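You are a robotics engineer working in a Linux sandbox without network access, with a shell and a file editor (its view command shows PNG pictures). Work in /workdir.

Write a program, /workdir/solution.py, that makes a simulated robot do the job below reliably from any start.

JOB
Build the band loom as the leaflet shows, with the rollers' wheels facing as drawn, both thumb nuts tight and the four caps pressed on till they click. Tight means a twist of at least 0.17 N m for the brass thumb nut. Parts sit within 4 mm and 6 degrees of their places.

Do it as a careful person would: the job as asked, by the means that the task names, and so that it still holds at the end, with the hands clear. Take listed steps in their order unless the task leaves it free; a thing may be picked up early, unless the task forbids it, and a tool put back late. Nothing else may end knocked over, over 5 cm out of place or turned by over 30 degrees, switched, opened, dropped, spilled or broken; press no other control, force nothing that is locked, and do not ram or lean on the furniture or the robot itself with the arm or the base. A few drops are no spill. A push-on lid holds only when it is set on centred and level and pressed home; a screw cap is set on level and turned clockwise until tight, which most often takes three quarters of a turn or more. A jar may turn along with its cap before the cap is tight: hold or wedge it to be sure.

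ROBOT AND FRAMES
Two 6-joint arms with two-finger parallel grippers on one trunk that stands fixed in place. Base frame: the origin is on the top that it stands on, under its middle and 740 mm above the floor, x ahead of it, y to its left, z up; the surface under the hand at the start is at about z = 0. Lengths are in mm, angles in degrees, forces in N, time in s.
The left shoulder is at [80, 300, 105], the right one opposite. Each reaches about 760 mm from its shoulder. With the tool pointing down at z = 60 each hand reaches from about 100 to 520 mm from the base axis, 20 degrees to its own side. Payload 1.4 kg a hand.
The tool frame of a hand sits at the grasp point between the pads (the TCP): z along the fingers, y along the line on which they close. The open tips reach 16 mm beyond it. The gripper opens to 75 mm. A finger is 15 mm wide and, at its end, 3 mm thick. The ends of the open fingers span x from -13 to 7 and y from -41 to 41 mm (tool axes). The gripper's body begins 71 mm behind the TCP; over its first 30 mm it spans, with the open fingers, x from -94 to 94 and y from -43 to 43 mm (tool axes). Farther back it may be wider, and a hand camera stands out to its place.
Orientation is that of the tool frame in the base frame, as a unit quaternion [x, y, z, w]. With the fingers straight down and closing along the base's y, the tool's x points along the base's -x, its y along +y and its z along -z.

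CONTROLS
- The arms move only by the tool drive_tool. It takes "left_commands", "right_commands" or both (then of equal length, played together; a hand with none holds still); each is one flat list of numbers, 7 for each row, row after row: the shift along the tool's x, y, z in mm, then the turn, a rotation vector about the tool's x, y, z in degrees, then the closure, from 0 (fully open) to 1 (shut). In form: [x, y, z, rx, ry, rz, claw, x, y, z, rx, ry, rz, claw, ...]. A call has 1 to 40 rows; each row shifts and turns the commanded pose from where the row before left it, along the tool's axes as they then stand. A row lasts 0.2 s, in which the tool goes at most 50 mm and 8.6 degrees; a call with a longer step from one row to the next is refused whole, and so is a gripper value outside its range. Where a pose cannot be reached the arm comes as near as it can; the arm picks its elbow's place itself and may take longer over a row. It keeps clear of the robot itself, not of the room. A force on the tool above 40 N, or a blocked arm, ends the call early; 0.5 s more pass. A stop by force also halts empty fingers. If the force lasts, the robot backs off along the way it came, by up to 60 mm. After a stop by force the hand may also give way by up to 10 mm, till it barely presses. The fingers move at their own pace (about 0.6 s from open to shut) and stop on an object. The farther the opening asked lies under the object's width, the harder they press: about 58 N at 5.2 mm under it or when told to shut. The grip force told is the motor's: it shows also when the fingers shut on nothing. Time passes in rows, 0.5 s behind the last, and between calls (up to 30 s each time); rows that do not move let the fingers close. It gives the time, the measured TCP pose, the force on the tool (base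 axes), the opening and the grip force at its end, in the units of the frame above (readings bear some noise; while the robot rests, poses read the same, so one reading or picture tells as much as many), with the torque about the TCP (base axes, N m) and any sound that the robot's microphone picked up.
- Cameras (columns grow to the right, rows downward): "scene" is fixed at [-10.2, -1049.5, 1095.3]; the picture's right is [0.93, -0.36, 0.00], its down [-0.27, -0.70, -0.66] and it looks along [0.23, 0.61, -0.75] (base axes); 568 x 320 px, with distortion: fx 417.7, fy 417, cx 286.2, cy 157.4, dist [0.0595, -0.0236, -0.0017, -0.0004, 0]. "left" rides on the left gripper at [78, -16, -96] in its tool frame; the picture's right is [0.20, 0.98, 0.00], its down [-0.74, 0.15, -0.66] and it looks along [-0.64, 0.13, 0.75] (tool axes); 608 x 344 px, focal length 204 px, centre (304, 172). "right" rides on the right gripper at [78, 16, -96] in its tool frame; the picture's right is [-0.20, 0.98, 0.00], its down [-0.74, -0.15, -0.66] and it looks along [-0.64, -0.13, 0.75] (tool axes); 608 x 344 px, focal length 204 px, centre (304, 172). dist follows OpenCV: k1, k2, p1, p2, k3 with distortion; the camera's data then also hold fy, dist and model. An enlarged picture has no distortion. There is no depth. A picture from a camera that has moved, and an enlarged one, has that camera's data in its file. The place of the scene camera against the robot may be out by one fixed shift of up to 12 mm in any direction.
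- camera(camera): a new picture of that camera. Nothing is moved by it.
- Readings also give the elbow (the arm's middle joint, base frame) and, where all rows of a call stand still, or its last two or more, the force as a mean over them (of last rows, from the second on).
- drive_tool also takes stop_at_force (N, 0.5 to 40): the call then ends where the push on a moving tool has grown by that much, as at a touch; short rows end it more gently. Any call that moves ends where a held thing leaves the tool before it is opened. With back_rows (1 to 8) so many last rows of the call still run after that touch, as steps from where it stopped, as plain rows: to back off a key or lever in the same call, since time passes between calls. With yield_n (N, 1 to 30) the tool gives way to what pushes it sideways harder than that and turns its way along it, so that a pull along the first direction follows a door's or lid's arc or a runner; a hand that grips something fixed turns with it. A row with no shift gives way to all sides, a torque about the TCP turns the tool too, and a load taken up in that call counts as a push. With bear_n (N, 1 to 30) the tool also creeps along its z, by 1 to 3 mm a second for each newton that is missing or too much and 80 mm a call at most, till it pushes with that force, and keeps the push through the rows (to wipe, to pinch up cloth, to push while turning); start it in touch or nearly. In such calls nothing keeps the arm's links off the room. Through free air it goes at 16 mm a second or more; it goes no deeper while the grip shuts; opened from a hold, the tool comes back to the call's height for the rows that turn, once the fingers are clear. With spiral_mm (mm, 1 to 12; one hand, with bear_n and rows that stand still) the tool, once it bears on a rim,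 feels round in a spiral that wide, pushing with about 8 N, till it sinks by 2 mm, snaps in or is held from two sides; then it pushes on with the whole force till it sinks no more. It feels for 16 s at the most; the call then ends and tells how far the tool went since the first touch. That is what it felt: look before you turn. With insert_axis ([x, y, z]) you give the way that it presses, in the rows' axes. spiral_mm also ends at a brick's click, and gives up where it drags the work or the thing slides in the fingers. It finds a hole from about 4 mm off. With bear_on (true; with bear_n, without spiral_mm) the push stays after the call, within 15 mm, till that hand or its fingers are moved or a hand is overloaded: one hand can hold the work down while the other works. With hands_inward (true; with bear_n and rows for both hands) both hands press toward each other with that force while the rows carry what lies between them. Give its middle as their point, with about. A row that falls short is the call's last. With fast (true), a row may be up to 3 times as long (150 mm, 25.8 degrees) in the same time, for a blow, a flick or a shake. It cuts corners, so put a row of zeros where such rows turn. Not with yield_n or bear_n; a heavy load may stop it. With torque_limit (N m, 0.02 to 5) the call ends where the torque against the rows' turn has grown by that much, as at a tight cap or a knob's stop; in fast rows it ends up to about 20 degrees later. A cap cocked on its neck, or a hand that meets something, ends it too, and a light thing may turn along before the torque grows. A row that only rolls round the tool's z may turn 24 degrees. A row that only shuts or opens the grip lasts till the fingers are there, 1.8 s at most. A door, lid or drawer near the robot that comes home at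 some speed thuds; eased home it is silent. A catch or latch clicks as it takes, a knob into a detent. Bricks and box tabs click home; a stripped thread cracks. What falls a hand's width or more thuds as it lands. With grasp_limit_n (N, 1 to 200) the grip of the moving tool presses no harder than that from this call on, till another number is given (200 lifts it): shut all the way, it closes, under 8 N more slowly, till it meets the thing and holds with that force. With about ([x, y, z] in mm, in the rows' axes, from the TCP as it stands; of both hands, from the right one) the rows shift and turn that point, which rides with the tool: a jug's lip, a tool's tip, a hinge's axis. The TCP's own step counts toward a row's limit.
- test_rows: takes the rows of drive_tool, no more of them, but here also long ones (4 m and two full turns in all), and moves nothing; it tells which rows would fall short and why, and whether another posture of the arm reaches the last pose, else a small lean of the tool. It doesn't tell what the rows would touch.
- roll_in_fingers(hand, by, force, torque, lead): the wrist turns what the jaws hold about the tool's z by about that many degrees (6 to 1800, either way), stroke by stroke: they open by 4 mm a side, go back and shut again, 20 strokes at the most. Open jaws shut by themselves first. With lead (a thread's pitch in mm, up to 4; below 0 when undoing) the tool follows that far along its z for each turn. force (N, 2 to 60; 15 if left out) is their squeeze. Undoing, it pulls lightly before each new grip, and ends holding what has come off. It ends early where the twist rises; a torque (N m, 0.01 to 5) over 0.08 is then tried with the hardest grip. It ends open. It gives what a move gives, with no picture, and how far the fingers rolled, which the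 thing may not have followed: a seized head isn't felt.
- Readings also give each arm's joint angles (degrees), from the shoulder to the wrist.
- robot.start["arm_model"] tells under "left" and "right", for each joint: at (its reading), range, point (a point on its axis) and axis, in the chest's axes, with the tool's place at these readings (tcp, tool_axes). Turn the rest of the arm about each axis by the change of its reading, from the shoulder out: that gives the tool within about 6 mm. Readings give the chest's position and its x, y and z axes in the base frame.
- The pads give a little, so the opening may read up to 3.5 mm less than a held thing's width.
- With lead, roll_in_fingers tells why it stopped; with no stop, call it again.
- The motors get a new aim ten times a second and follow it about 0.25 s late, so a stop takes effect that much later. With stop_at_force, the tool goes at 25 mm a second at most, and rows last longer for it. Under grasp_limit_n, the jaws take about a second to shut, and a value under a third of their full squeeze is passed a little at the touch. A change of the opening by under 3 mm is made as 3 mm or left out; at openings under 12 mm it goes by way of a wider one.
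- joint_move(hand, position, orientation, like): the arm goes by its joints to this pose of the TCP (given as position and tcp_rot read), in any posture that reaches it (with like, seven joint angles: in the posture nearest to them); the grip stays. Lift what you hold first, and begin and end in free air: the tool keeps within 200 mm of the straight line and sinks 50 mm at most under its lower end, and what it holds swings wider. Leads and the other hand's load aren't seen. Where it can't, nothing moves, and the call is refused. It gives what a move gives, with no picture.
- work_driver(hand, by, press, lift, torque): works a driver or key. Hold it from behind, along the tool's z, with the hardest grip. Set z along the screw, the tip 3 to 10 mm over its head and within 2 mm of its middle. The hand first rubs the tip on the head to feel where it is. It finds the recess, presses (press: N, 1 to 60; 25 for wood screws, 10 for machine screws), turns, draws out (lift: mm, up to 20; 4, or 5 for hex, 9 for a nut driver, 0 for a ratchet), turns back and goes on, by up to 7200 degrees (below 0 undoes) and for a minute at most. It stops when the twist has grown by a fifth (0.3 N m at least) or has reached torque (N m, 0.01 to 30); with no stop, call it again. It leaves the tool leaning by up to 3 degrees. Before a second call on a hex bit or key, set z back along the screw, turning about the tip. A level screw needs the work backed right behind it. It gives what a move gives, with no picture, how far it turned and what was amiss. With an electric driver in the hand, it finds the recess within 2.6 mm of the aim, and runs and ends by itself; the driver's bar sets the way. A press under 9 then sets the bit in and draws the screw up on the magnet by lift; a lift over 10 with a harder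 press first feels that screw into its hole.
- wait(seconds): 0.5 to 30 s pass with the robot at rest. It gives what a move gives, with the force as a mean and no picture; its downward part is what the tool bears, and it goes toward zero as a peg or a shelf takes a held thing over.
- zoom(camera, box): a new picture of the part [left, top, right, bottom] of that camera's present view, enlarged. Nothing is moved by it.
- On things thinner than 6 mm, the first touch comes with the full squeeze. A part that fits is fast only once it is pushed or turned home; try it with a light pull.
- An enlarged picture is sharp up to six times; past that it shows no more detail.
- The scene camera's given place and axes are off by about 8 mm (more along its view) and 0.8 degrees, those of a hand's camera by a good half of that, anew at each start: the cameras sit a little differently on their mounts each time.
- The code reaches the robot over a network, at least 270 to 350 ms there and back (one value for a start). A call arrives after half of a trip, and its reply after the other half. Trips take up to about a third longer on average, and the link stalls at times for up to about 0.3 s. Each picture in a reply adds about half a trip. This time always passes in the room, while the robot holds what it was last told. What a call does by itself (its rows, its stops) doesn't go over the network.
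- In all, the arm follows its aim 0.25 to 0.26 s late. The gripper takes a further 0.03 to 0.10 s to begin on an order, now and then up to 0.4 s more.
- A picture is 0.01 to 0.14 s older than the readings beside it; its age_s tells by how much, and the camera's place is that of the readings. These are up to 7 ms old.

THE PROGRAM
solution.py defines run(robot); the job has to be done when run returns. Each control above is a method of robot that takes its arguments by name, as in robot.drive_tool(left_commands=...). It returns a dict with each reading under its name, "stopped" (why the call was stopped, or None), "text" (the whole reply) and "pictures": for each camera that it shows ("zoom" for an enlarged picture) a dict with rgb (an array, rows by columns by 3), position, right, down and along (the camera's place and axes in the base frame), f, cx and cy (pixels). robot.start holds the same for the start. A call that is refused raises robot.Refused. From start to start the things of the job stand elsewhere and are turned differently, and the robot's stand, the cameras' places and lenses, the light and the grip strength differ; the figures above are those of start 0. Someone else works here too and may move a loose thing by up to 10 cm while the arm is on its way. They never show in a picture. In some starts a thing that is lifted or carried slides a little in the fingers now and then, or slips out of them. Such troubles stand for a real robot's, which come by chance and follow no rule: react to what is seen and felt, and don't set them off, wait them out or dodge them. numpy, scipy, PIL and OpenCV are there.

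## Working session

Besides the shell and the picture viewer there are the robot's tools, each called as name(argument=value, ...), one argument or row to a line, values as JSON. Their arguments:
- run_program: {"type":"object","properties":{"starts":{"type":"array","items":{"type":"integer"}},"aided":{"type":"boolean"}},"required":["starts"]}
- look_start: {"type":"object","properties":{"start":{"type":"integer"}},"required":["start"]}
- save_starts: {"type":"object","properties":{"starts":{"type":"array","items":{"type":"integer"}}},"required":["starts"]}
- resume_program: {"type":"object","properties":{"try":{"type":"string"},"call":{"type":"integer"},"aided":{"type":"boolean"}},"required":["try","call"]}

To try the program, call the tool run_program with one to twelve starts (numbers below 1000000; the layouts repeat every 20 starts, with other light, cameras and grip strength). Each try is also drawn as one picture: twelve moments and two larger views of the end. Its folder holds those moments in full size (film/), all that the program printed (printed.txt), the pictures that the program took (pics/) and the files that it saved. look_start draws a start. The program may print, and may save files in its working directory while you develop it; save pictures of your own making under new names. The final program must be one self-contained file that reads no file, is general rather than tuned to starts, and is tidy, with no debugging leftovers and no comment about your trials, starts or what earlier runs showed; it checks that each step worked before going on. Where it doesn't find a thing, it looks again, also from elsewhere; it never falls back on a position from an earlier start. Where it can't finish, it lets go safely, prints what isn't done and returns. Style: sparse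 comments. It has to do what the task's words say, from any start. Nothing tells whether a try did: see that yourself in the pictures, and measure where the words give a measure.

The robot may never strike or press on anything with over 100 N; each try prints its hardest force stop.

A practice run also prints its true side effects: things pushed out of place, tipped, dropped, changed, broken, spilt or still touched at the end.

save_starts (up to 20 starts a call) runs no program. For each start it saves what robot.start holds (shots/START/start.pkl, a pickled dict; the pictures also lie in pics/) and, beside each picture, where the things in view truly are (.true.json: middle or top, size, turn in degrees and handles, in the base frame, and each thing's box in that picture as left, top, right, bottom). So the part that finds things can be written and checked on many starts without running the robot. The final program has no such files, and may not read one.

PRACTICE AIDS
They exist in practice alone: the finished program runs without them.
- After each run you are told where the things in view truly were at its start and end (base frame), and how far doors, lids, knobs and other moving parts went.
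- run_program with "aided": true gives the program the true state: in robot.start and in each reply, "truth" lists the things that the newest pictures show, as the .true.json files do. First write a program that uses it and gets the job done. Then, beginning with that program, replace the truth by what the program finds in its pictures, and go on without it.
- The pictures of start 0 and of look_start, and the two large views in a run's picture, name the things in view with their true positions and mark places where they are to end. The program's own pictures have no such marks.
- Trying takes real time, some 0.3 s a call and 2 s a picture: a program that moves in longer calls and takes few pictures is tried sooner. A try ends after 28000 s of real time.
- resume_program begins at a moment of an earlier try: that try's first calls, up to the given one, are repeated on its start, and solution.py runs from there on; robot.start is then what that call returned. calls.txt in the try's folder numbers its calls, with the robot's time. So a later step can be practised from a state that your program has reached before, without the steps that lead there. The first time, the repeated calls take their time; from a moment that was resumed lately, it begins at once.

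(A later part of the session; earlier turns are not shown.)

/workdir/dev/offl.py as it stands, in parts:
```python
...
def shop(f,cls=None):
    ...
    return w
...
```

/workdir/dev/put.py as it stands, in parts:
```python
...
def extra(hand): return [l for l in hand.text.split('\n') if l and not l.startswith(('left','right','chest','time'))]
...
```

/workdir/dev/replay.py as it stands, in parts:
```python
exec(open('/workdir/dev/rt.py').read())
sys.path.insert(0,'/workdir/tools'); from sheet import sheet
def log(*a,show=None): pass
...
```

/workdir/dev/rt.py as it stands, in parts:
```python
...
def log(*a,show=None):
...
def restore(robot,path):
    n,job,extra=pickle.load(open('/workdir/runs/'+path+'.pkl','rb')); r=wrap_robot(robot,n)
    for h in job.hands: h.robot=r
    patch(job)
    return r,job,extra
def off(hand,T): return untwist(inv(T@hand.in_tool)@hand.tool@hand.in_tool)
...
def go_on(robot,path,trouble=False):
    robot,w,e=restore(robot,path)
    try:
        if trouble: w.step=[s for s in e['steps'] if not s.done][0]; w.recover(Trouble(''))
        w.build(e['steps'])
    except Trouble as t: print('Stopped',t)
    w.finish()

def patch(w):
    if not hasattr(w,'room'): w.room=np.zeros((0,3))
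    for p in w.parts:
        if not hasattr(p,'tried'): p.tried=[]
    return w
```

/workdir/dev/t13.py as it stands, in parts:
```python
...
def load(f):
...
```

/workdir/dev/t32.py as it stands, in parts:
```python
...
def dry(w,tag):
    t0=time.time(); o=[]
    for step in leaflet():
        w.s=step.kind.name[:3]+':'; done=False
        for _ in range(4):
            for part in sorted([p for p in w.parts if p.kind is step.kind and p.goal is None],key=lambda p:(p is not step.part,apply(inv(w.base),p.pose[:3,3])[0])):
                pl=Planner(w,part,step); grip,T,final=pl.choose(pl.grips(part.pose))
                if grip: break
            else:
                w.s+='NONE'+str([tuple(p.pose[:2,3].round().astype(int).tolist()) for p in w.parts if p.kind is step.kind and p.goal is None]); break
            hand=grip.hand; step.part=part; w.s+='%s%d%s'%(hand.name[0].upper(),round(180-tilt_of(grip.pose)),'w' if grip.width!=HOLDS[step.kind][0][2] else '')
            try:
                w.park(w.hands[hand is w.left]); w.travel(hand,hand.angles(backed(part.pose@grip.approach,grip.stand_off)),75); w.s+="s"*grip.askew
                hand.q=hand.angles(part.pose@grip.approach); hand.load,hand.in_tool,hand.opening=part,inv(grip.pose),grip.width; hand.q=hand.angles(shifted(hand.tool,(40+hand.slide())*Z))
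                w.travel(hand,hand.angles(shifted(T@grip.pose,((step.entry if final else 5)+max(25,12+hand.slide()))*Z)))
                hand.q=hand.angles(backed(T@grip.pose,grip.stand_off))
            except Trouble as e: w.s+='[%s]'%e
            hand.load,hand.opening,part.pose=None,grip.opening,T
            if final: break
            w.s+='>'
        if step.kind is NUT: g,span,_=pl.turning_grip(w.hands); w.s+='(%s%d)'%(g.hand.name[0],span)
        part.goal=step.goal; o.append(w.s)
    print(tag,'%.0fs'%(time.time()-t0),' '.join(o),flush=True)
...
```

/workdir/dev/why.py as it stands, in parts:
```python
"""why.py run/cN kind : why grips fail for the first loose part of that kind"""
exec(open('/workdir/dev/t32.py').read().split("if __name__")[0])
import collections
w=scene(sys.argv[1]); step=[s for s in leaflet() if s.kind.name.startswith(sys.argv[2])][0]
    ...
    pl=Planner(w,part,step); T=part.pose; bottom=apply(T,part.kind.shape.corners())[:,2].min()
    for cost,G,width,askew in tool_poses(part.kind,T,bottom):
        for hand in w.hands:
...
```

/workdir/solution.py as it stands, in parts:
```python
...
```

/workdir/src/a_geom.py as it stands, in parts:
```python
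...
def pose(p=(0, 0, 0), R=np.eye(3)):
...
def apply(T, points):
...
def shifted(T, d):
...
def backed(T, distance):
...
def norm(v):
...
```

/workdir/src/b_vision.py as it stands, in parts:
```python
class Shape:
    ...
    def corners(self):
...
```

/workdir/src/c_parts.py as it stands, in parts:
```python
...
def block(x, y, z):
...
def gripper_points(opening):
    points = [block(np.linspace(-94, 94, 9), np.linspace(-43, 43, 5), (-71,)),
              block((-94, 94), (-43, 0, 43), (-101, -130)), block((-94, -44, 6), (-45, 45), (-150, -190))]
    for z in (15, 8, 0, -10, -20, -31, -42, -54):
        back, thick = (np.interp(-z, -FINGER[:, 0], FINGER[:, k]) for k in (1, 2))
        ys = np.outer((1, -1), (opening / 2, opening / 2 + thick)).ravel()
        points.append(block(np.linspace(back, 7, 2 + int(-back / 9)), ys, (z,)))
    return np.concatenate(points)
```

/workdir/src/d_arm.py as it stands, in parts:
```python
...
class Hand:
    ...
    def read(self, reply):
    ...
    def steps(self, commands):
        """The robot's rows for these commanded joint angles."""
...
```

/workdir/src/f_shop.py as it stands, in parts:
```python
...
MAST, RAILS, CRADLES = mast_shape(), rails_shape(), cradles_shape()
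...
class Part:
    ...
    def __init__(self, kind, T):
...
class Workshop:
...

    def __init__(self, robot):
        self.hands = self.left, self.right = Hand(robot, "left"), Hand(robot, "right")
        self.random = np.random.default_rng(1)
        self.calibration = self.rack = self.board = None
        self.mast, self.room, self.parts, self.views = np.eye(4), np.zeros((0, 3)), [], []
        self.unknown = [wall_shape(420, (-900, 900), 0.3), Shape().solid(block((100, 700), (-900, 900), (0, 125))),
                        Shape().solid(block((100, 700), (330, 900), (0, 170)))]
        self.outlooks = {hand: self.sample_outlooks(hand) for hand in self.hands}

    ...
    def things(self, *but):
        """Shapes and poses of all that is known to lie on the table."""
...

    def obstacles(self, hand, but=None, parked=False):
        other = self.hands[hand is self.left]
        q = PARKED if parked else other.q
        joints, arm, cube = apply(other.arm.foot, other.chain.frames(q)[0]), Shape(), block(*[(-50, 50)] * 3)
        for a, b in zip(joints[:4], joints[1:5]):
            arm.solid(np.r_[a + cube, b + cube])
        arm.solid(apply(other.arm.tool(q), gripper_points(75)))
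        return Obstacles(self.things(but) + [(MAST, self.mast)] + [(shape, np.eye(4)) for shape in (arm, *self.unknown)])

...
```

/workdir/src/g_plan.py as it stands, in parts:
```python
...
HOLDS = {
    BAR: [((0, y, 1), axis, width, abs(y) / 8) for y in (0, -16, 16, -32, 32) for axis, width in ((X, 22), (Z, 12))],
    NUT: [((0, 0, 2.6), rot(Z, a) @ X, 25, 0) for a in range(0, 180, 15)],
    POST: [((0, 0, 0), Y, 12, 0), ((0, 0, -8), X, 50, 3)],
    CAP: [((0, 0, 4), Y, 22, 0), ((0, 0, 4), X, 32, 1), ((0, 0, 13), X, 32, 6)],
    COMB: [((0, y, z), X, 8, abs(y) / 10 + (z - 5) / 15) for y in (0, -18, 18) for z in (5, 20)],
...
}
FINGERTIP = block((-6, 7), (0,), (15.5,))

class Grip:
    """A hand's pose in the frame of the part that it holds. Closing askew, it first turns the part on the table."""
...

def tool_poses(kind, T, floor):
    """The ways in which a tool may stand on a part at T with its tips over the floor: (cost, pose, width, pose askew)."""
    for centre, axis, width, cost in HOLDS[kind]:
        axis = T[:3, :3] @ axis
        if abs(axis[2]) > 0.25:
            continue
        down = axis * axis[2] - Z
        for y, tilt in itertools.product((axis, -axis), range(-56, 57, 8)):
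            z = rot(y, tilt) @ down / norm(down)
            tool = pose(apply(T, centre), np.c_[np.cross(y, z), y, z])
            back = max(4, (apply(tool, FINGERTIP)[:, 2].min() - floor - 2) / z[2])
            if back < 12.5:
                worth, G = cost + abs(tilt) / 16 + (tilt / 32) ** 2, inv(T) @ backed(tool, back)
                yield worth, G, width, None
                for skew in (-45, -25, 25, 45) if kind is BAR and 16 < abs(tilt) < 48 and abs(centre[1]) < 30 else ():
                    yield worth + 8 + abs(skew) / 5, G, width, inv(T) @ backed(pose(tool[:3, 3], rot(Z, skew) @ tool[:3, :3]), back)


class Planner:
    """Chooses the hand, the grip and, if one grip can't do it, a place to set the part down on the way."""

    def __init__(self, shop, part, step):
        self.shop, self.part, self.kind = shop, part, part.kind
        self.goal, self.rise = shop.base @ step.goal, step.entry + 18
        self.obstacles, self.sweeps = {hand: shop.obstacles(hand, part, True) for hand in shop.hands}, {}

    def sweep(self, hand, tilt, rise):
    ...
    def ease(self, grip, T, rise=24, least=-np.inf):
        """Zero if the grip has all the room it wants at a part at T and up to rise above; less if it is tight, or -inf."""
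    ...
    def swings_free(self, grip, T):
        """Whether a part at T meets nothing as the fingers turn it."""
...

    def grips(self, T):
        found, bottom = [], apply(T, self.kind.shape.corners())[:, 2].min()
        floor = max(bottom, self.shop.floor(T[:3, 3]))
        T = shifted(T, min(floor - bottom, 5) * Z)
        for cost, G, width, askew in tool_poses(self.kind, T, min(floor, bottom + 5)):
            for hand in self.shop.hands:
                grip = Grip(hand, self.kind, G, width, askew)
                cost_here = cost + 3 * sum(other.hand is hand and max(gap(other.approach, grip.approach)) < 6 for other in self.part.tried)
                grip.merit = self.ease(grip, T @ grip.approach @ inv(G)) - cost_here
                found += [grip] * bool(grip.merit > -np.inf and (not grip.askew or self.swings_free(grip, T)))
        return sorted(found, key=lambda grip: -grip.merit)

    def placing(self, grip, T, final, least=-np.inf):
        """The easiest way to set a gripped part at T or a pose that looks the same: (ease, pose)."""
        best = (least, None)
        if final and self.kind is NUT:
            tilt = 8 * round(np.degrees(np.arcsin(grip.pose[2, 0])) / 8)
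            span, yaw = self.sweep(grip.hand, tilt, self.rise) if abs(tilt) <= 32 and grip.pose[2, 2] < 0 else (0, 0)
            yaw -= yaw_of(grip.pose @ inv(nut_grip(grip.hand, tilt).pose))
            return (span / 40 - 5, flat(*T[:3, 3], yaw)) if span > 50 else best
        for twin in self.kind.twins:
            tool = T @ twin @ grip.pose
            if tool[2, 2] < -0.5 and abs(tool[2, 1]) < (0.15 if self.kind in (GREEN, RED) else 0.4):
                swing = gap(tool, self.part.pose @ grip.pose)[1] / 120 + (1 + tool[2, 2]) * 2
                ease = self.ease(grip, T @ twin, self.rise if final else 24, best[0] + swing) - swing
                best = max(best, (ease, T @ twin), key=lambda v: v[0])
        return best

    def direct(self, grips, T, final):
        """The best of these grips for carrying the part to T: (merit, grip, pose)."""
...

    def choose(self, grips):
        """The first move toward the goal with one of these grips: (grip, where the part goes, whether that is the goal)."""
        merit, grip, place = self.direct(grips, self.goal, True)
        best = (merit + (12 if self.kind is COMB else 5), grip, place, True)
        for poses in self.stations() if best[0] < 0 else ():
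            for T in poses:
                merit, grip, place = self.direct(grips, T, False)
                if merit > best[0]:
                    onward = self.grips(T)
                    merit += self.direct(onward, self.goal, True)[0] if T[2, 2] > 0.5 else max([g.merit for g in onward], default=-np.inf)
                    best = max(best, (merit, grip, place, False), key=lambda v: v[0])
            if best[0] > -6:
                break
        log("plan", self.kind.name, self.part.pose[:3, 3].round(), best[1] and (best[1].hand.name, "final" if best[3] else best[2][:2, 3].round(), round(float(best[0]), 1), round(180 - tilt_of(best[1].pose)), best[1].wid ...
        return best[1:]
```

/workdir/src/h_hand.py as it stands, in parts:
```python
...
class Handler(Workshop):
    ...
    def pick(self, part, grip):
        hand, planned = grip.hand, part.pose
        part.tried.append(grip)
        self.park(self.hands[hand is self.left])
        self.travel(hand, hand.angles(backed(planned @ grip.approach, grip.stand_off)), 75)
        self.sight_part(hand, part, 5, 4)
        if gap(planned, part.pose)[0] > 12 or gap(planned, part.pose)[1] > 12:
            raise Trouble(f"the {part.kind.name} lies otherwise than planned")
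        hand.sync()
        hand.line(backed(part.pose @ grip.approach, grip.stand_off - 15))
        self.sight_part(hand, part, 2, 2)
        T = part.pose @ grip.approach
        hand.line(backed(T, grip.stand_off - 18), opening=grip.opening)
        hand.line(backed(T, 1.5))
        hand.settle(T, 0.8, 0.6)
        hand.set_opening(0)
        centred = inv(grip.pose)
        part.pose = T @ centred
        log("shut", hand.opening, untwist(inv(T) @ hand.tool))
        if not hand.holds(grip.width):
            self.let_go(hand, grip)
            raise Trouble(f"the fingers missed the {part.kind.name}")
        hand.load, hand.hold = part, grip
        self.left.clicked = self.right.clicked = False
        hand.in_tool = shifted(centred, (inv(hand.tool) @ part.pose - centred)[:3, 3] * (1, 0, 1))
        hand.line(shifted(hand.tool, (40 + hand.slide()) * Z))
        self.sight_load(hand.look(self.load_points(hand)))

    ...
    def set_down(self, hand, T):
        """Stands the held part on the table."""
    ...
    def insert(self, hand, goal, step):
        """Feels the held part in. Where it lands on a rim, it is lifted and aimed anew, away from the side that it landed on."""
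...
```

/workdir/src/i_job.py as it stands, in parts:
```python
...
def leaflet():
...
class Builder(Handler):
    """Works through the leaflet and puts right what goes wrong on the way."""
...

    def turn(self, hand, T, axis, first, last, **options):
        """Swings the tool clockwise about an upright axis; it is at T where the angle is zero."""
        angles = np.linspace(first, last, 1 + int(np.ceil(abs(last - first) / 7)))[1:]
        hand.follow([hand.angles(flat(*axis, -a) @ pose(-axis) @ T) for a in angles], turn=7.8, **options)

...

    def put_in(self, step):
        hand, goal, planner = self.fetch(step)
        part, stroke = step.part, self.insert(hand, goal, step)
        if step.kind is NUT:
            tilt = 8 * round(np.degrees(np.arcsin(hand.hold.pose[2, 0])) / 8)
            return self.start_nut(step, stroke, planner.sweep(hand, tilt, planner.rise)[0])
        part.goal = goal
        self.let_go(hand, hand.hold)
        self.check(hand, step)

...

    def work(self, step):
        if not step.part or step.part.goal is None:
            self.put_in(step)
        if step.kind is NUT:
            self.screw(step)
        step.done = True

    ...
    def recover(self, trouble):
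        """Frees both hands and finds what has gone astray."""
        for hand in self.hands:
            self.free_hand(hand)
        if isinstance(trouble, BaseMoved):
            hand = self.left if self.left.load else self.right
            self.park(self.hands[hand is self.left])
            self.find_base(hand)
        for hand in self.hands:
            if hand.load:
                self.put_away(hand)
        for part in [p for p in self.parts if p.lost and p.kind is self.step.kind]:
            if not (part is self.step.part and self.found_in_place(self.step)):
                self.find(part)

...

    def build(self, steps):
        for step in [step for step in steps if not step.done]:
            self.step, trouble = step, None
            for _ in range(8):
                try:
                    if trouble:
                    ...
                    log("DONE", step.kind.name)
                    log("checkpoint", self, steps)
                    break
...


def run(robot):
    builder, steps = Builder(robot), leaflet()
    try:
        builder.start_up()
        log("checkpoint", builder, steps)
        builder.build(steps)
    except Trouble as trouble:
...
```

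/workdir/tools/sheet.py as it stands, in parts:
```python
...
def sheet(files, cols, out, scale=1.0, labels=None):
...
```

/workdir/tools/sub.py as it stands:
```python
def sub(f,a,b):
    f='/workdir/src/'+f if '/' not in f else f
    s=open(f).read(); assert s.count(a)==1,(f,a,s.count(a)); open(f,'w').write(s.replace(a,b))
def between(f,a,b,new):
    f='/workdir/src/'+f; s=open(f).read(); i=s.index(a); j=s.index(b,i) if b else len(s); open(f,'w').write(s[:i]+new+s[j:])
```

View /workdir/view/s.png

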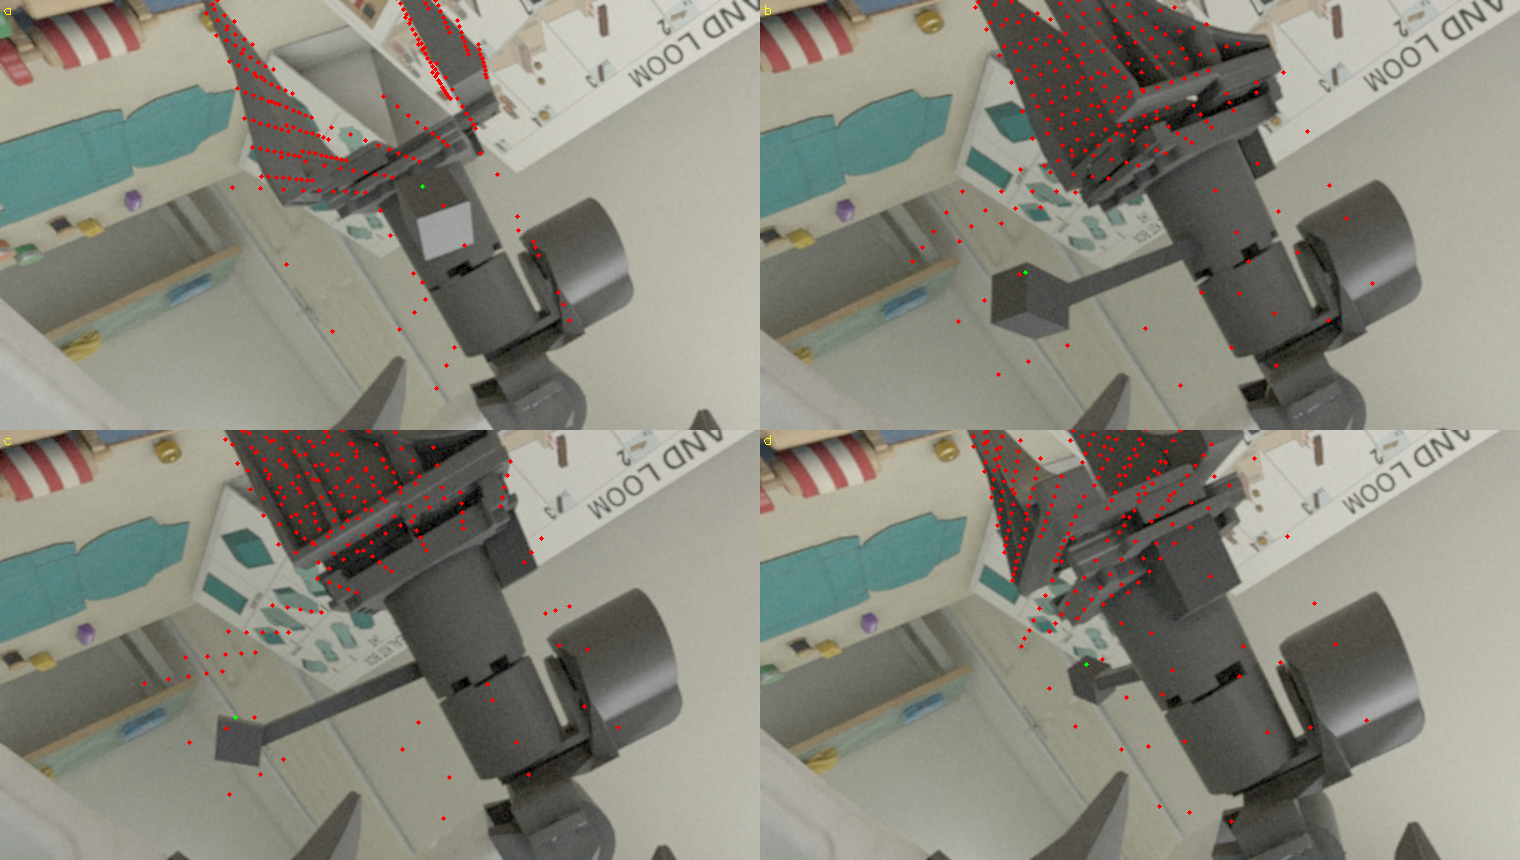

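```bash
cd /workdir && cat > /tmp/e3.py <<'E'
import sys; sys.path.insert(0,'/workdir/tools')
from sub import *
sub('c_parts.py','''    points = [block(np.linspace(-94, 94, 9), np.linspace(-43, 43, 5), (-71,)),
              block((-94, 94), (-43, 0, 43), (-101, -130)), block((-94, -44, 6), (-45, 45), (-150, -190))]
''','''    points = [block(np.linspace(-94, 10, 6), np.linspace(-45, 45, 5), (-71,)), block((-94, -44, 10), (-45, 0, 45), (-101,)),
              block((-94, -44, -6), (-38, 38), (-130, -160, -190)), block((72, 100), (-30, -10, 10, 30), (-92, -118)),
              block((15, 35, 55), (-14, 14), (-105,))]
''')
sub('g_plan.py','''    BAR: [((0, y, 1), axis, width, abs(y) / 8) for y in (0, -16, 16, -32, 32) for axis, width in ((X, 22), (Z, 12))],''',
'''    BAR: [((0, y, z), axis, width, abs(y) / 8) for y in (0, -16, 16, -32, 32) for z, axis, width in ((3, X, 22), (0, Z, 12))],''')
between('g_plan.py','def tool_poses','class Planner','''def tool_poses(kind, T, floor, skew):
    """The ways in which a tool may stand on a part at T with its tips over the floor: (cost, pose, width, pose askew)."""
    for centre, axis, width, cost in HOLDS[kind]:
        axis = T[:3, :3] @ axis
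        if abs(axis[2]) > 0.25 or skew and (width != 22 or abs(centre[1]) > 20):
            continue
        down = axis * axis[2] - Z
        for y, tilt in itertools.product((axis, -axis), range(-56, 57, 8)):
            z = rot(y, tilt) @ down / norm(down)
            tool = pose(apply(T, centre), np.c_[np.cross(y, z), y, z])
            back = max(4, (apply(tool, FINGERTIP)[:, 2].min() - floor - 2) / z[2])
            askew = inv(T) @ backed(pose(tool[:3, 3], rot(Z, skew) @ tool[:3, :3]), back) if skew else None
            if back < 12.5:
                yield cost + abs(tilt) / 16 + (tilt / 32) ** 2 + abs(skew) / 3, inv(T) @ backed(tool, back), width, askew


''')
sub('g_plan.py','FINGERTIP =','SKEWS = {BAR: (25, -25, 45, -45), CAP: (22, -22)}\nFINGERTIP =')
between('g_plan.py','    def grips(self, T):','    def placing(self','''    def grips(self, T):
        """The grips for a part at T, the best first; those askew only if there is no good one otherwise."""
        found, bottom = [], apply(T, self.kind.shape.corners())[:, 2].min()
        floor = max(bottom, self.shop.floor(T[:3, 3]))
        T = shifted(T, min(floor - bottom, 5) * Z)
        for skew in (0, *SKEWS.get(self.kind, ())):
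            for (cost, G, width, askew), hand in itertools.product(tool_poses(self.kind, T, min(floor, bottom + 5), skew), self.shop.hands):
                grip = Grip(hand, self.kind, G, width, askew)
                cost += 3 * sum(other.hand is hand and max(gap(other.approach, grip.approach)) < 6 for other in self.part.tried)
                grip.merit = self.ease(grip, T @ grip.approach @ inv(G)) - cost
                found += [grip] * bool(grip.merit > -np.inf and (not skew or self.swings_free(grip, T)))
            if not skew and any(grip.merit > -10 for grip in found):
                break
        return sorted(found, key=lambda grip: -grip.merit)

''')
sub('g_plan.py','''    def __init__(self, shop, part, step):''','''    def __init__(self, shop, part, step, coming=()):''')
sub('g_plan.py','shop.obstacles(hand, part, True) for','shop.obstacles(hand, part, True, coming) for')
sub('f_shop.py','def obstacles(self, hand, but=None, parked=False):','def obstacles(self, hand, but=None, parked=False, coming=()):')
sub('f_shop.py','self.things(but) + [(MAST, self.mast)] +','self.things(but) + [(MAST, self.mast), *coming] +')
sub('g_plan.py','''    def choose(self, grips):
        """The first move toward the goal with one of these grips: (grip, where the part goes, whether that is the goal)."""
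        merit, grip, place = self.direct(grips, self.goal, True)
''','''    def choose(self, grips, final=True):
        """The first move toward the goal with one of these grips: (grip, where the part goes, whether that is the goal)."""
        merit, grip, place = self.direct(grips if final else [], self.goal, True)
''')
sub('i_job.py','''    def put_in(self, step):''','''    def make_room(self, steps):
        """Moves those caps to a free spot that the posts and rollers would wall in."""
        coming = [(step.kind.shape, self.base @ step.goal) for step in steps if step.kind in (POST, GREEN, RED, CAP)]
        for part in [p for p in self.parts if p.kind is CAP and not p.lost]:
            step = next(step for step in steps if step.kind is CAP)
            later = Planner(self, part, step, coming)
            merit = max([grip.merit for grip in later.grips(part.pose) if not grip.askew], default=-np.inf)
            grips = Planner(self, part, step).grips(part.pose)
            log("room", part.pose[:3, 3], merit, grips and grips[0].merit)
            if grips and merit < min(-6, grips[0].merit - 3):
                later.goal = None
                grip, T, _ = later.choose(grips, False)
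                if grip:
                    self.pick(part, grip)
                    self.set_down(grip.hand, T)

    def put_in(self, step):''')
E
python3 /tmp/e3.py; sed -n '/def direct/,$p' src/g_plan.py
```

```text
    def direct(self, grips, T, final):
        """The best of these grips for carrying the part to T: (merit, grip, pose)."""
        best = (-np.inf, None, None)
        for grip in grips:
            if grip.merit > best[0]:
                ease, place = self.placing(grip, T, final, best[0] - grip.merit)
                if place is not None and grip.merit + ease > best[0]:
                    best = (grip.merit + ease, grip, place)
        return best

    def free_spots(self):
        """Clear places on the table, first those that both hands reach best."""
        spots = grid((150, 450), (-260, 200), 20)
        ring = np.c_[circle(1, 16), np.zeros(16)] * np.ptp(self.kind.shape.corners(), axis=0).max() / 2
        rated = []
        for spot in spots:
            room = self.obstacles[self.shop.left].distance(spot + np.r_[ring, ring / 2] + 8 * Z, 45, False)
            near, far = sorted(norm(spot - hand.arm.foot[:3, 3] - hand.chain.foot) for hand in self.shop.hands)
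            rated += [(2 * room - far, spot)] * bool(room > 15 and near > 215)
        return [spot for _, spot in peaks(rated, 60, 3)]

    def stations(self):
        """For each free spot, the poses in which the part may be set down there."""
        rests = self.kind.rests[:1] if tilt_of(self.part.pose) < 120 or self.kind is not CAP else self.kind.rests[1::2]
        for spot in self.free_spots():
            yield [flat(*spot, yaw) @ rest for rest in rests for yaw in range(0, 360, 30)
                   if yaw == 0 or self.kind is not NUT and (yaw < 180 or self.kind in (GREEN, RED) or rest[2, 2] < 0.5)]

    def choose(self, grips, final=True):
        """The first move toward the goal with one of these grips: (grip, where the part goes, whether that is the goal)."""
        merit, grip, place = self.direct(grips if final else [], self.goal, True)
        best = (merit + (12 if self.kind is COMB else 5), grip, place, True)
        for poses in self.stations() if best[0] < 0 else ():
            for T in poses:
                merit, grip, place = self.direct(grips, T, False)
                if merit > best[0]:
                    onward = self.grips(T)
                    merit += self.direct(onward, self.goal, True)[0] if T[2, 2] > 0.5 else max([g.merit for g in onward], default=-np.inf)
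                    best = max(best, (merit, grip, place, False), key=lambda v: v[0])
            if best[0] > -6:
                break
        log("plan", self.kind.name, self.part.pose[:3, 3].round(), best[1] and (best[1].hand.name, "final" if best[3] else best[2][:2, 3].round(), round(float(best[0]), 1), round(180 - tilt_of(best[1].pose)), best[1].width))
        return best[1:]
```

```bash
cd /workdir && cat > /tmp/e4.py <<'E'
import sys; sys.path.insert(0,'/workdir/tools')
from sub import *
between('i_job.py','    def make_room(self','    def put_in(self','''    def make_room(self):
        """Moves those caps to a free spot that the posts and rollers would wall in."""
        for part in [p for p in self.parts if p.kind is CAP and not p.lost]:
            step = max((s for s in self.steps if s.kind is CAP), key=lambda s: gap(self.base @ s.goal, part.pose)[0])
            later = Planner(self, part, step, [(s.kind.shape, self.base @ s.goal) for s in self.steps
                                               if s.kind in (POST, GREEN, RED, CAP) and s is not step])
            merit = max([grip.merit for grip in later.grips(part.pose) if not grip.askew], default=-np.inf)
            grips = Planner(self, part, step).grips(part.pose) if merit < -6 else []
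            log("room", part.pose[:3, 3], merit, grips and grips[0].merit)
            if grips and grips[0].merit > merit + 3:
                grip, T, _ = later.choose(grips, False)
                if grip:
                    self.pick(part, grip)
                    self.set_down(grip.hand, T)

''')
sub('i_job.py','''    def work(self, step):
''','''    def work(self, step):
        if step.kind is POST and not any(s.done for s in self.steps if s.kind is POST):
            self.make_room()
''')
sub('i_job.py','''    def turn(self, hand''','''    def __init__(self, robot):
        super().__init__(robot)
        self.steps, self.step, self.in_hand = leaflet(), None, None

    def turn(self, hand''')
sub('h_hand.py','''        part.tried.append(grip)
''','''        part.tried.append(grip)
        self.latest = part
''')
sub('i_job.py','self.steps, self.step, self.in_hand = leaflet(), None, None','self.steps, self.step, self.latest = leaflet(), None, None')
sub('i_job.py','if p.lost and p.kind is self.step.kind]','if p.lost and (p.kind is self.step.kind or p is self.latest)]')
sub('i_job.py','''    def build(self, steps):
        for step in [step for step in steps if not step.done]:''','''    def build(self):
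        for step in [step for step in self.steps if not step.done]:''')
s=open('/workdir/src/i_job.py').read().replace('log("checkpoint", self, steps)','log("checkpoint", self, self.steps)').replace('log("checkpoint", builder, steps)','log("checkpoint", builder, builder.steps)').replace('builder, steps = Builder(robot), leaflet()','builder = Builder(robot)').replace('builder.build(steps)','builder.build()').replace('for step in steps if not step.done]\n    print','for step in builder.steps if not step.done]\n    print')
open('/workdir/src/i_job.py','w').write(s)
sub('/workdir/dev/rt.py',"w.build(e['steps'])","w.build()")
sub('/workdir/dev/rt.py',"    patch(job)\n","    patch(job); job.steps=extra['steps']\n")
sub('/workdir/dev/rt.py',"    for p in w.parts:\n","    if not hasattr(w,'latest'): w.latest=None\n    for p in w.parts:\n")
sub('/workdir/dev/t32.py','''    for step in leaflet():
''','''    w.steps=leaflet()
    def pick(part,grip): w.latest=part; o.append('early%s%s'%(tuple(part.pose[:2,3].round().astype(int).tolist()),grip.hand.name[0]))
    def set_down(hand,T): w.latest.pose=T
    w.pick,w.set_down=pick,set_down
    for step in w.steps:
        if step is w.steps[3]: w.make_room()
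''')
sub('/workdir/dev/why.py','tool_poses(part.kind,T,bottom)',"[v for k in (0,*SKEWS.get(part.kind,())) for v in tool_poses(part.kind,T,bottom,k)]")
E
python3 /tmp/e4.py; (python3 dev/t32.py 029_start2/c78 029_start3/c81 029_start6/c87 0 1 4 5 8 9 2>&1 | tail -12 > /tmp/a.txt &  python3 dev/t32.py 029_start12/c87 029_start18/c90 029_start7/c86 10 11 13 14 15 16 17 19 2>&1 | tail -12; wait; cat /tmp/a.txt)
```

```text
029_start12/c87 6s bar:R40s nut:R8(r170) nut:R0(r200) pos:L8 pos:L8 pos:R24 pos:L40 gre:R24 red:R8 cap:R24 cap:L8 cap:R16 cap:R8 com:L48 car:L16
029_start18/c90 7s bar:R16 nut:R16(l130) nut:R16(l200) early(518, -116)r pos:L16 pos:L0 pos:L8>R0 pos:L32 gre:R32 red:R10 cap:L24 cap:L8 cap:R16 cap:R8 com:L32 car:L16
029_start7/c86 5s bar:R0 nut:R8(r200) nut:R0(r200) pos:L8 pos:R24 pos:R8 pos:R8 gre:R9 red:R9 cap:R16 cap:R8 cap:R1 cap:R0 com:R24 car:L24
10 6s bar:R0 nut:R24(r200) nut:R0(r200) pos:L16 pos:L8 pos:R8 pos:R8 gre:R8 red:R7 cap:R16 cap:R16 cap:R0 cap:R0 com:R24 car:L0>R8
11 6s bar:R9 nut:R8(r170) nut:R0(r200) pos:L0 pos:L8 pos:R24 pos:L40 gre:R26 red:R9 cap:R16w>L16 cap:R16 cap:R16 cap:R8 com:L48 car:L16
13 6s bar:R8 nut:L16(r190) nut:R0(r200) pos:L8 pos:L8 pos:R24 pos:R32 gre:R24 red:R8 cap:R8>L16 cap:L8 cap:R0 cap:R0 com:L48 car:L16
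14 6s bar:R17 nut:R16(l200) nut:R8(l200) pos:L8 pos:L0 pos:R32 pos:L32 gre:R25 red:R8 cap:L8 cap:L0 cap:R8 cap:R8~ com:L24 car:L8
15 10s bar:R8 nut:R0(r200) nut:R0(r200) pos:L0 pos:L0 pos:R8 pos:R8 gre:R7 red:R8 cap:R8 cap:R8 cap:R8 cap:R16w com:R24 car:L16
16 5s bar:R0 nut:R0(r200) nut:R0(r200) pos:R32 pos:L8 pos:R16 pos:R16 gre:R15 red:R8 cap:R16 cap:R8 cap:R0 cap:R16 com:R40 car:L24
17 6s bar:R0 nut:R0(r200) nut:R0(r200) pos:L16 pos:L8 pos:R8 pos:R16 gre:R8 red:R8 cap:R8 cap:R8 cap:R0 cap:R8 com:R32 car:L0>R8
19 7s bar:R8 nut:R0(r200) nut:R0(r200) early(514, -61)r pos:L24 pos:L8 pos:R8 pos:R16 gre:R7 red:R8 cap:R16 cap:R8 cap:R16 cap:R0 com:R32 car:L0>R8
029_start2/c78 6s bar:R48 nut:R0(r200) nut:R0(r200) pos:L16 pos:L8 pos:R8 pos:R16 gre:R7 red:R8 cap:R16w cap:R8 cap:R0 cap:R8 com:R32 car:L0>R8
029_start3/c81 8s bar:R7 nut:R16(r200) nut:R0(r200) pos:L16 pos:L8 pos:R8 pos:R16 gre:R15 red:R8 cap:R16 cap:R16 cap:R8 cap:R8~ com:R32 car:L0>R8
029_start6/c87 5s bar:R8 nut:R8(r170) nut:R0(r200) pos:L8 pos:L8 pos:R24 pos:L40 gre:R24 red:R8 cap:L16 cap:L8 cap:R8 cap:R8~ com:R48 car:L16
0 5s bar:R8 nut:R16(r200) nut:R32(r200) pos:L24 pos:L8 pos:R8 pos:R16 gre:R9 red:R9 cap:R24 cap:L16 cap:R0 cap:R24 com:R40 car:L0>R8
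1 7s bar:R8 nut:R0(r200) nut:R0(r200) pos:L8 pos:L8 pos:R16 pos:R16 gre:R16 red:R8 cap:R24 cap:R8 cap:R16 cap:R15 com:R40 car:L0>R8
4 7s bar:R8 nut:R0(r200) nut:NONE[(228, -369)](r200) pos:L16 pos:L8 pos:R16 pos:R24 gre:R15 red:R9 cap:L24 cap:L24 cap:R0~ cap:R0 com:R48 car:L0>R8
5 9s bar:R24 nut:L24(l200) nut:R16(l200) pos:L0 pos:L8 pos:L32 pos:L16 gre:R0>L8 red:R7 cap:L8w cap:L0 cap:R16 cap:R15 com:L16 car:L0
8 8s bar:R0 nut:R0(r200) nut:R0(r200) pos:L8 pos:R16 pos:R8 pos:R0 gre:R9 red:R8 cap:L16 cap:R0 cap:R8 cap:R8 com:R16 car:L8>R8
9 5s bar:R8 nut:R8(r200) nut:R0(r200) pos:L8 pos:L8 pos:R24 pos:L40 gre:R24 red:R8 cap:R24 cap:R16 cap:R1 cap:R0 com:L48 car:L16
```

```bash
cd /workdir && python3 dev/why.py 4 nut 228 > /tmp/w.txt; head -1 /tmp/w.txt; wc -l /tmp/w.txt; awk 'NR>1{print}' /tmp/w.txt | awk '{n=NF; a=$(n-4); b=$(n-3); c=$(n-2); m=a; if(b+2<m)m=b+2; if(c<m)m=c; print m,$0}' | sort -gr | head -6 | cut -d' ' -f2-; python3 - <<'E'
import json,glob
for f in glob.glob('/workdir/shots/4/*/*.true.json')+glob.glob('/workdir/shots/4/*.true.json'):
    for t in json.load(open(f)):
        if isinstance(t,dict) and any(k in t.get('name','') for k in('thumb','roller','board','loom base')): print({k:t[k] for k in t if k!='box'})
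    break
E
ls shots/4 shots/4/pics 2>/dev/null | head -20
```

```text
[ 227.68 -368.88    5.89] 0.00018773853549694516 0.21777959302444203
225 /tmp/w.txt
  right 25 tilt 40 [-38. -48. 162.  34.  67. -31.] m 13 19 19 room 10.2 1.5 25.0 -inf False
  right 25 tilt 32 [-31. -40. 156.  36.  74. -27.] m 19 24 24 room 10.0 1.2 24.8 -inf False
  right 25 tilt 32 [-68. -32. 163.  45.  58.  99.] m 12 17 19 room 7.5 0.8 18.8 -inf False
  right 25 tilt 40 [-73. -51. 173.  45.  52. 112.] m 2 6 10 room 4.0 0.7 24.1 -inf False
  right 25 tilt 24 [-27. -31. 151.  39.  80. -25.] m 24 29 29 room 9.3 0.6 25.0 -inf False
  right 25 tilt 40 [-76. -25. 165.  41.  50.  89.] m 10 14 17 room 4.8 0.5 22.5 -inf False
shots/4:
pics
start.pkl

shots/4/pics:
000_left.json
000_left.png
000_left.true.json
000_right.json
000_right.png
000_right.true.json
000_scene.json
000_scene.png
000_scene.true.json
```

```bash
cd /workdir && python3 - <<'E'
import json,glob,cv2,sys
sys.path.insert(0,'tools'); from sheet import sheet
ims=[]
for s in (3,4):
  for cam in ('scene','right'):
    d=json.load(open(f'shots/{s}/pics/000_{cam}.true.json'))
    d=d if isinstance(d,list) else d.get('things',d)
    for t in d:
        if 'thumb' in t['name'] and cam=='scene': print(s,{k:v for k,v in t.items() if k!='box'})
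        if cam=='scene' and s==4 and any(k in t['name'] for k in('roller','blue parts b','loom base')): print(s,t['name'],t.get('middle'),t.get('turn'))
for s in (3,4): 
    im=cv2.imread(glob.glob(f'runs/*_start{s}/film/00_0s.png')[0]); ims.append(cv2.resize(im,None,fx=1.3,fy=1.3))
sheet(ims,2,'view/s.png',1.0,['3','4'])
E
awk 'NR>1{n=NF; if($(n-4)>2.5 && $(n-2)>2.5) print}' /tmp/w.txt | awk '{print $(NF-3),$0}' | sort -gr | cut -d' ' -f2- | awk '$8<150' | head -12
```

```text
3 {'name': 'brass thumb nut', 'centre': [345.0, -386.0, 9.0], 'size': [25.0, 25.0, 13.0], 'yaw': -11.0, 'tilt': 29, 'foot_top_z': [-4.0, 22.0]}
3 {'name': 'brass thumb nut', 'centre': [378.0, -612.0, 7.0], 'size': [25.0, 25.0, 13.0], 'yaw': -71.0, 'tilt': 0, 'foot_top_z': [0.0, 13.0]}
4 green cloth roller None None
4 red warp roller None None
4 {'name': 'brass thumb nut', 'centre': [228.0, -368.0, 9.0], 'size': [25.0, 25.0, 13.0], 'yaw': 14.0, 'tilt': 30, 'foot_top_z': [-4.0, 22.0]}
4 {'name': 'brass thumb nut', 'centre': [364.0, -538.0, 7.0], 'size': [25.0, 25.0, 13.0], 'yaw': -86.0, 'tilt': 0, 'foot_top_z': [0.0, 13.0]}
  right 25 tilt 40 [-38. -48. 162.  34.  67. -31.] m 13 19 19 room 10.2 1.5 25.0 -inf False
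  right 25 tilt 32 [-31. -40. 156.  36.  74. -27.] m 19 24 24 room 10.0 1.2 24.8 -inf False
  right 25 tilt 32 [-68. -32. 163.  45.  58.  99.] m 12 17 19 room 7.5 0.8 18.8 -inf False
  right 25 tilt 40 [-73. -51. 173.  45.  52. 112.] m 2 6 10 room 4.0 0.7 24.1 -inf False
  right 25 tilt 24 [-27. -31. 151.  39.  80. -25.] m 24 29 29 room 9.3 0.6 25.0 -inf False
  right 25 tilt 40 [-76. -25. 165.  41.  50.  89.] m 10 14 17 room 4.8 0.5 22.5 -inf False
  right 25 tilt 16 [-23. -22. 145.  43.  84. -22.] m 30 34 35 room 8.1 0.2 22.3 -inf False
  right 25 tilt 24 [-29. -28. 149.  42.  74. -41.] m 26 31 31 room 6.0 0.0 20.6 -inf False
  right 25 tilt 32 [-36. -34. 154.  40.  66. -46.] m 21 26 27 room 5.7 -0.1 19.5 -inf False
  right 25 tilt 8 [-20. -14. 140.  47.  87. -20.] m 35 35 32 room 3.0 -0.4 22.4 -inf False
  right 25 tilt 32 [-39. -27. 150.  45.  60. -66.] m 25 30 30 room 5.2 -0.4 19.0 -inf False
  right 25 tilt 24 [-31. -25. 147.  46.  69. -59.] m 28 33 31 room 3.9 -0.4 18.8 -inf False
```

View /workdir/view/s.png

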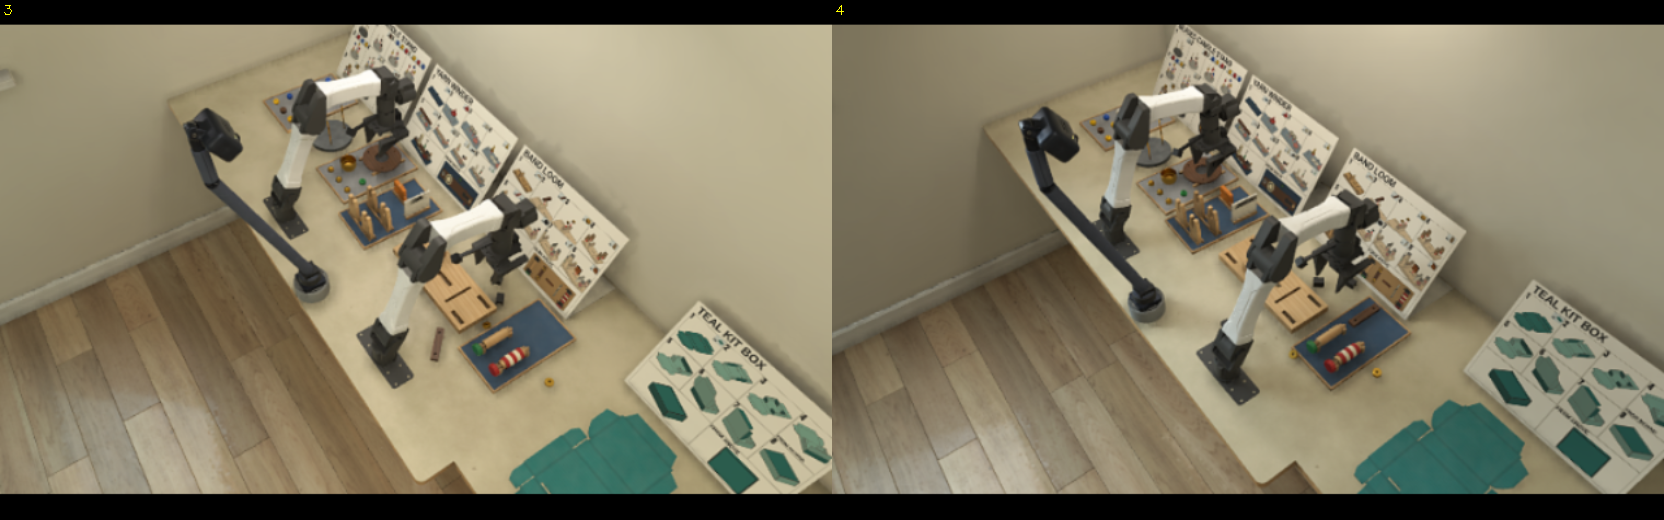

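```bash
cd /workdir && ls && wc -l src/*.py dev/*.py tools/* && cat tools/dev.sh && cat tools/build.py
```

```text
dev
pics
runs
shots
solution.py
src
start0
tools
view
   222 src/a_geom.py
   299 src/b_vision.py
   130 src/c_parts.py
   336 src/d_arm.py
   123 src/e_find.py
   322 src/f_shop.py
   174 src/g_plan.py
   213 src/h_hand.py
   278 src/i_job.py
    13 dev/c.py
    50 dev/common.py
    32 dev/devlog.py
    13 dev/fload.py
    31 dev/kin.py
    13 dev/offl.py
    23 dev/put.py
    24 dev/replay.py
    66 dev/rt.py
    31 dev/t1.py
    60 dev/t10.py
    18 dev/t11.py
    16 dev/t12.py
    53 dev/t13.py
     6 dev/t14.py
    17 dev/t15.py
    18 dev/t16.py
    25 dev/t17.py
     5 dev/t18.py
    16 dev/t19.py
    10 dev/t2.py
     8 dev/t20.py
    16 dev/t21.py
     6 dev/t22.py
    10 dev/t23.py
     4 dev/t24.py
    10 dev/t25.py
    20 dev/t26.py
    13 dev/t27.py
     7 dev/t28.py
    10 dev/t29.py
    34 dev/t3.py
    12 dev/t30.py
    13 dev/t31.py
    54 dev/t32.py
    15 dev/t33.py
    12 dev/t34.py
    22 dev/t4.py
    14 dev/t40.py
    12 dev/t41.py
     8 dev/t42.py
    31 dev/t5.py
    68 dev/t6.py
    87 dev/t6b.py
     9 dev/t7.py
    19 dev/t8.py
    22 dev/t9.py
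    14 dev/why.py
    16 tools/build.py
     4 tools/dev.sh
     5 tools/fits.py
     9 tools/heard.py
     3 tools/l.sh
    12 tools/plot.py
    14 tools/sheet.py
     5 tools/sub.py
  3255 total
#!/bin/bash
# dev.sh            -> whole job with logging;  dev.sh RUN/cN [True] -> go on from a checkpoint
if [ -z "$1" ]; then body="go(robot)"; else body="go_on(robot,'$1',trouble=${2:-False})"; fi
printf "exec(open('/workdir/dev/rt.py').read())\ndef run(robot): $body\n" > /workdir/solution.py
"""src/*.py -> solution.py without the log calls"""
import ast,glob,re,sys
src='\n\n'.join(open(f).read() for f in sorted(glob.glob('/workdir/src/*.py')))
lines=src.split('\n'); tree=ast.parse(src); drop=set()
def islog(s): return isinstance(s,ast.Expr) and isinstance(s.value,ast.Call) and getattr(s.value.func,'id','')=='log'
for node in ast.walk(tree):
    for field in ('body','orelse','finalbody'):
        body=getattr(node,field,None)
        if isinstance(body,list) and body:
            logs=[s for s in body if islog(s)]
            assert len(logs)<len(body),('only log in block at',body[0].lineno,lines[body[0].lineno-1])
            for s in logs: drop|=set(range(s.lineno-1,s.end_lineno))
out='\n'.join(l for i,l in enumerate(lines) if i not in drop)
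assert not re.search(r'(?<![\w.])log\(',out)
compile(out,'solution.py','exec')
open(sys.argv[1] if len(sys.argv)>1 else '/workdir/solution.py','w').write(out); print(len(out.split('\n')),'lines')
```

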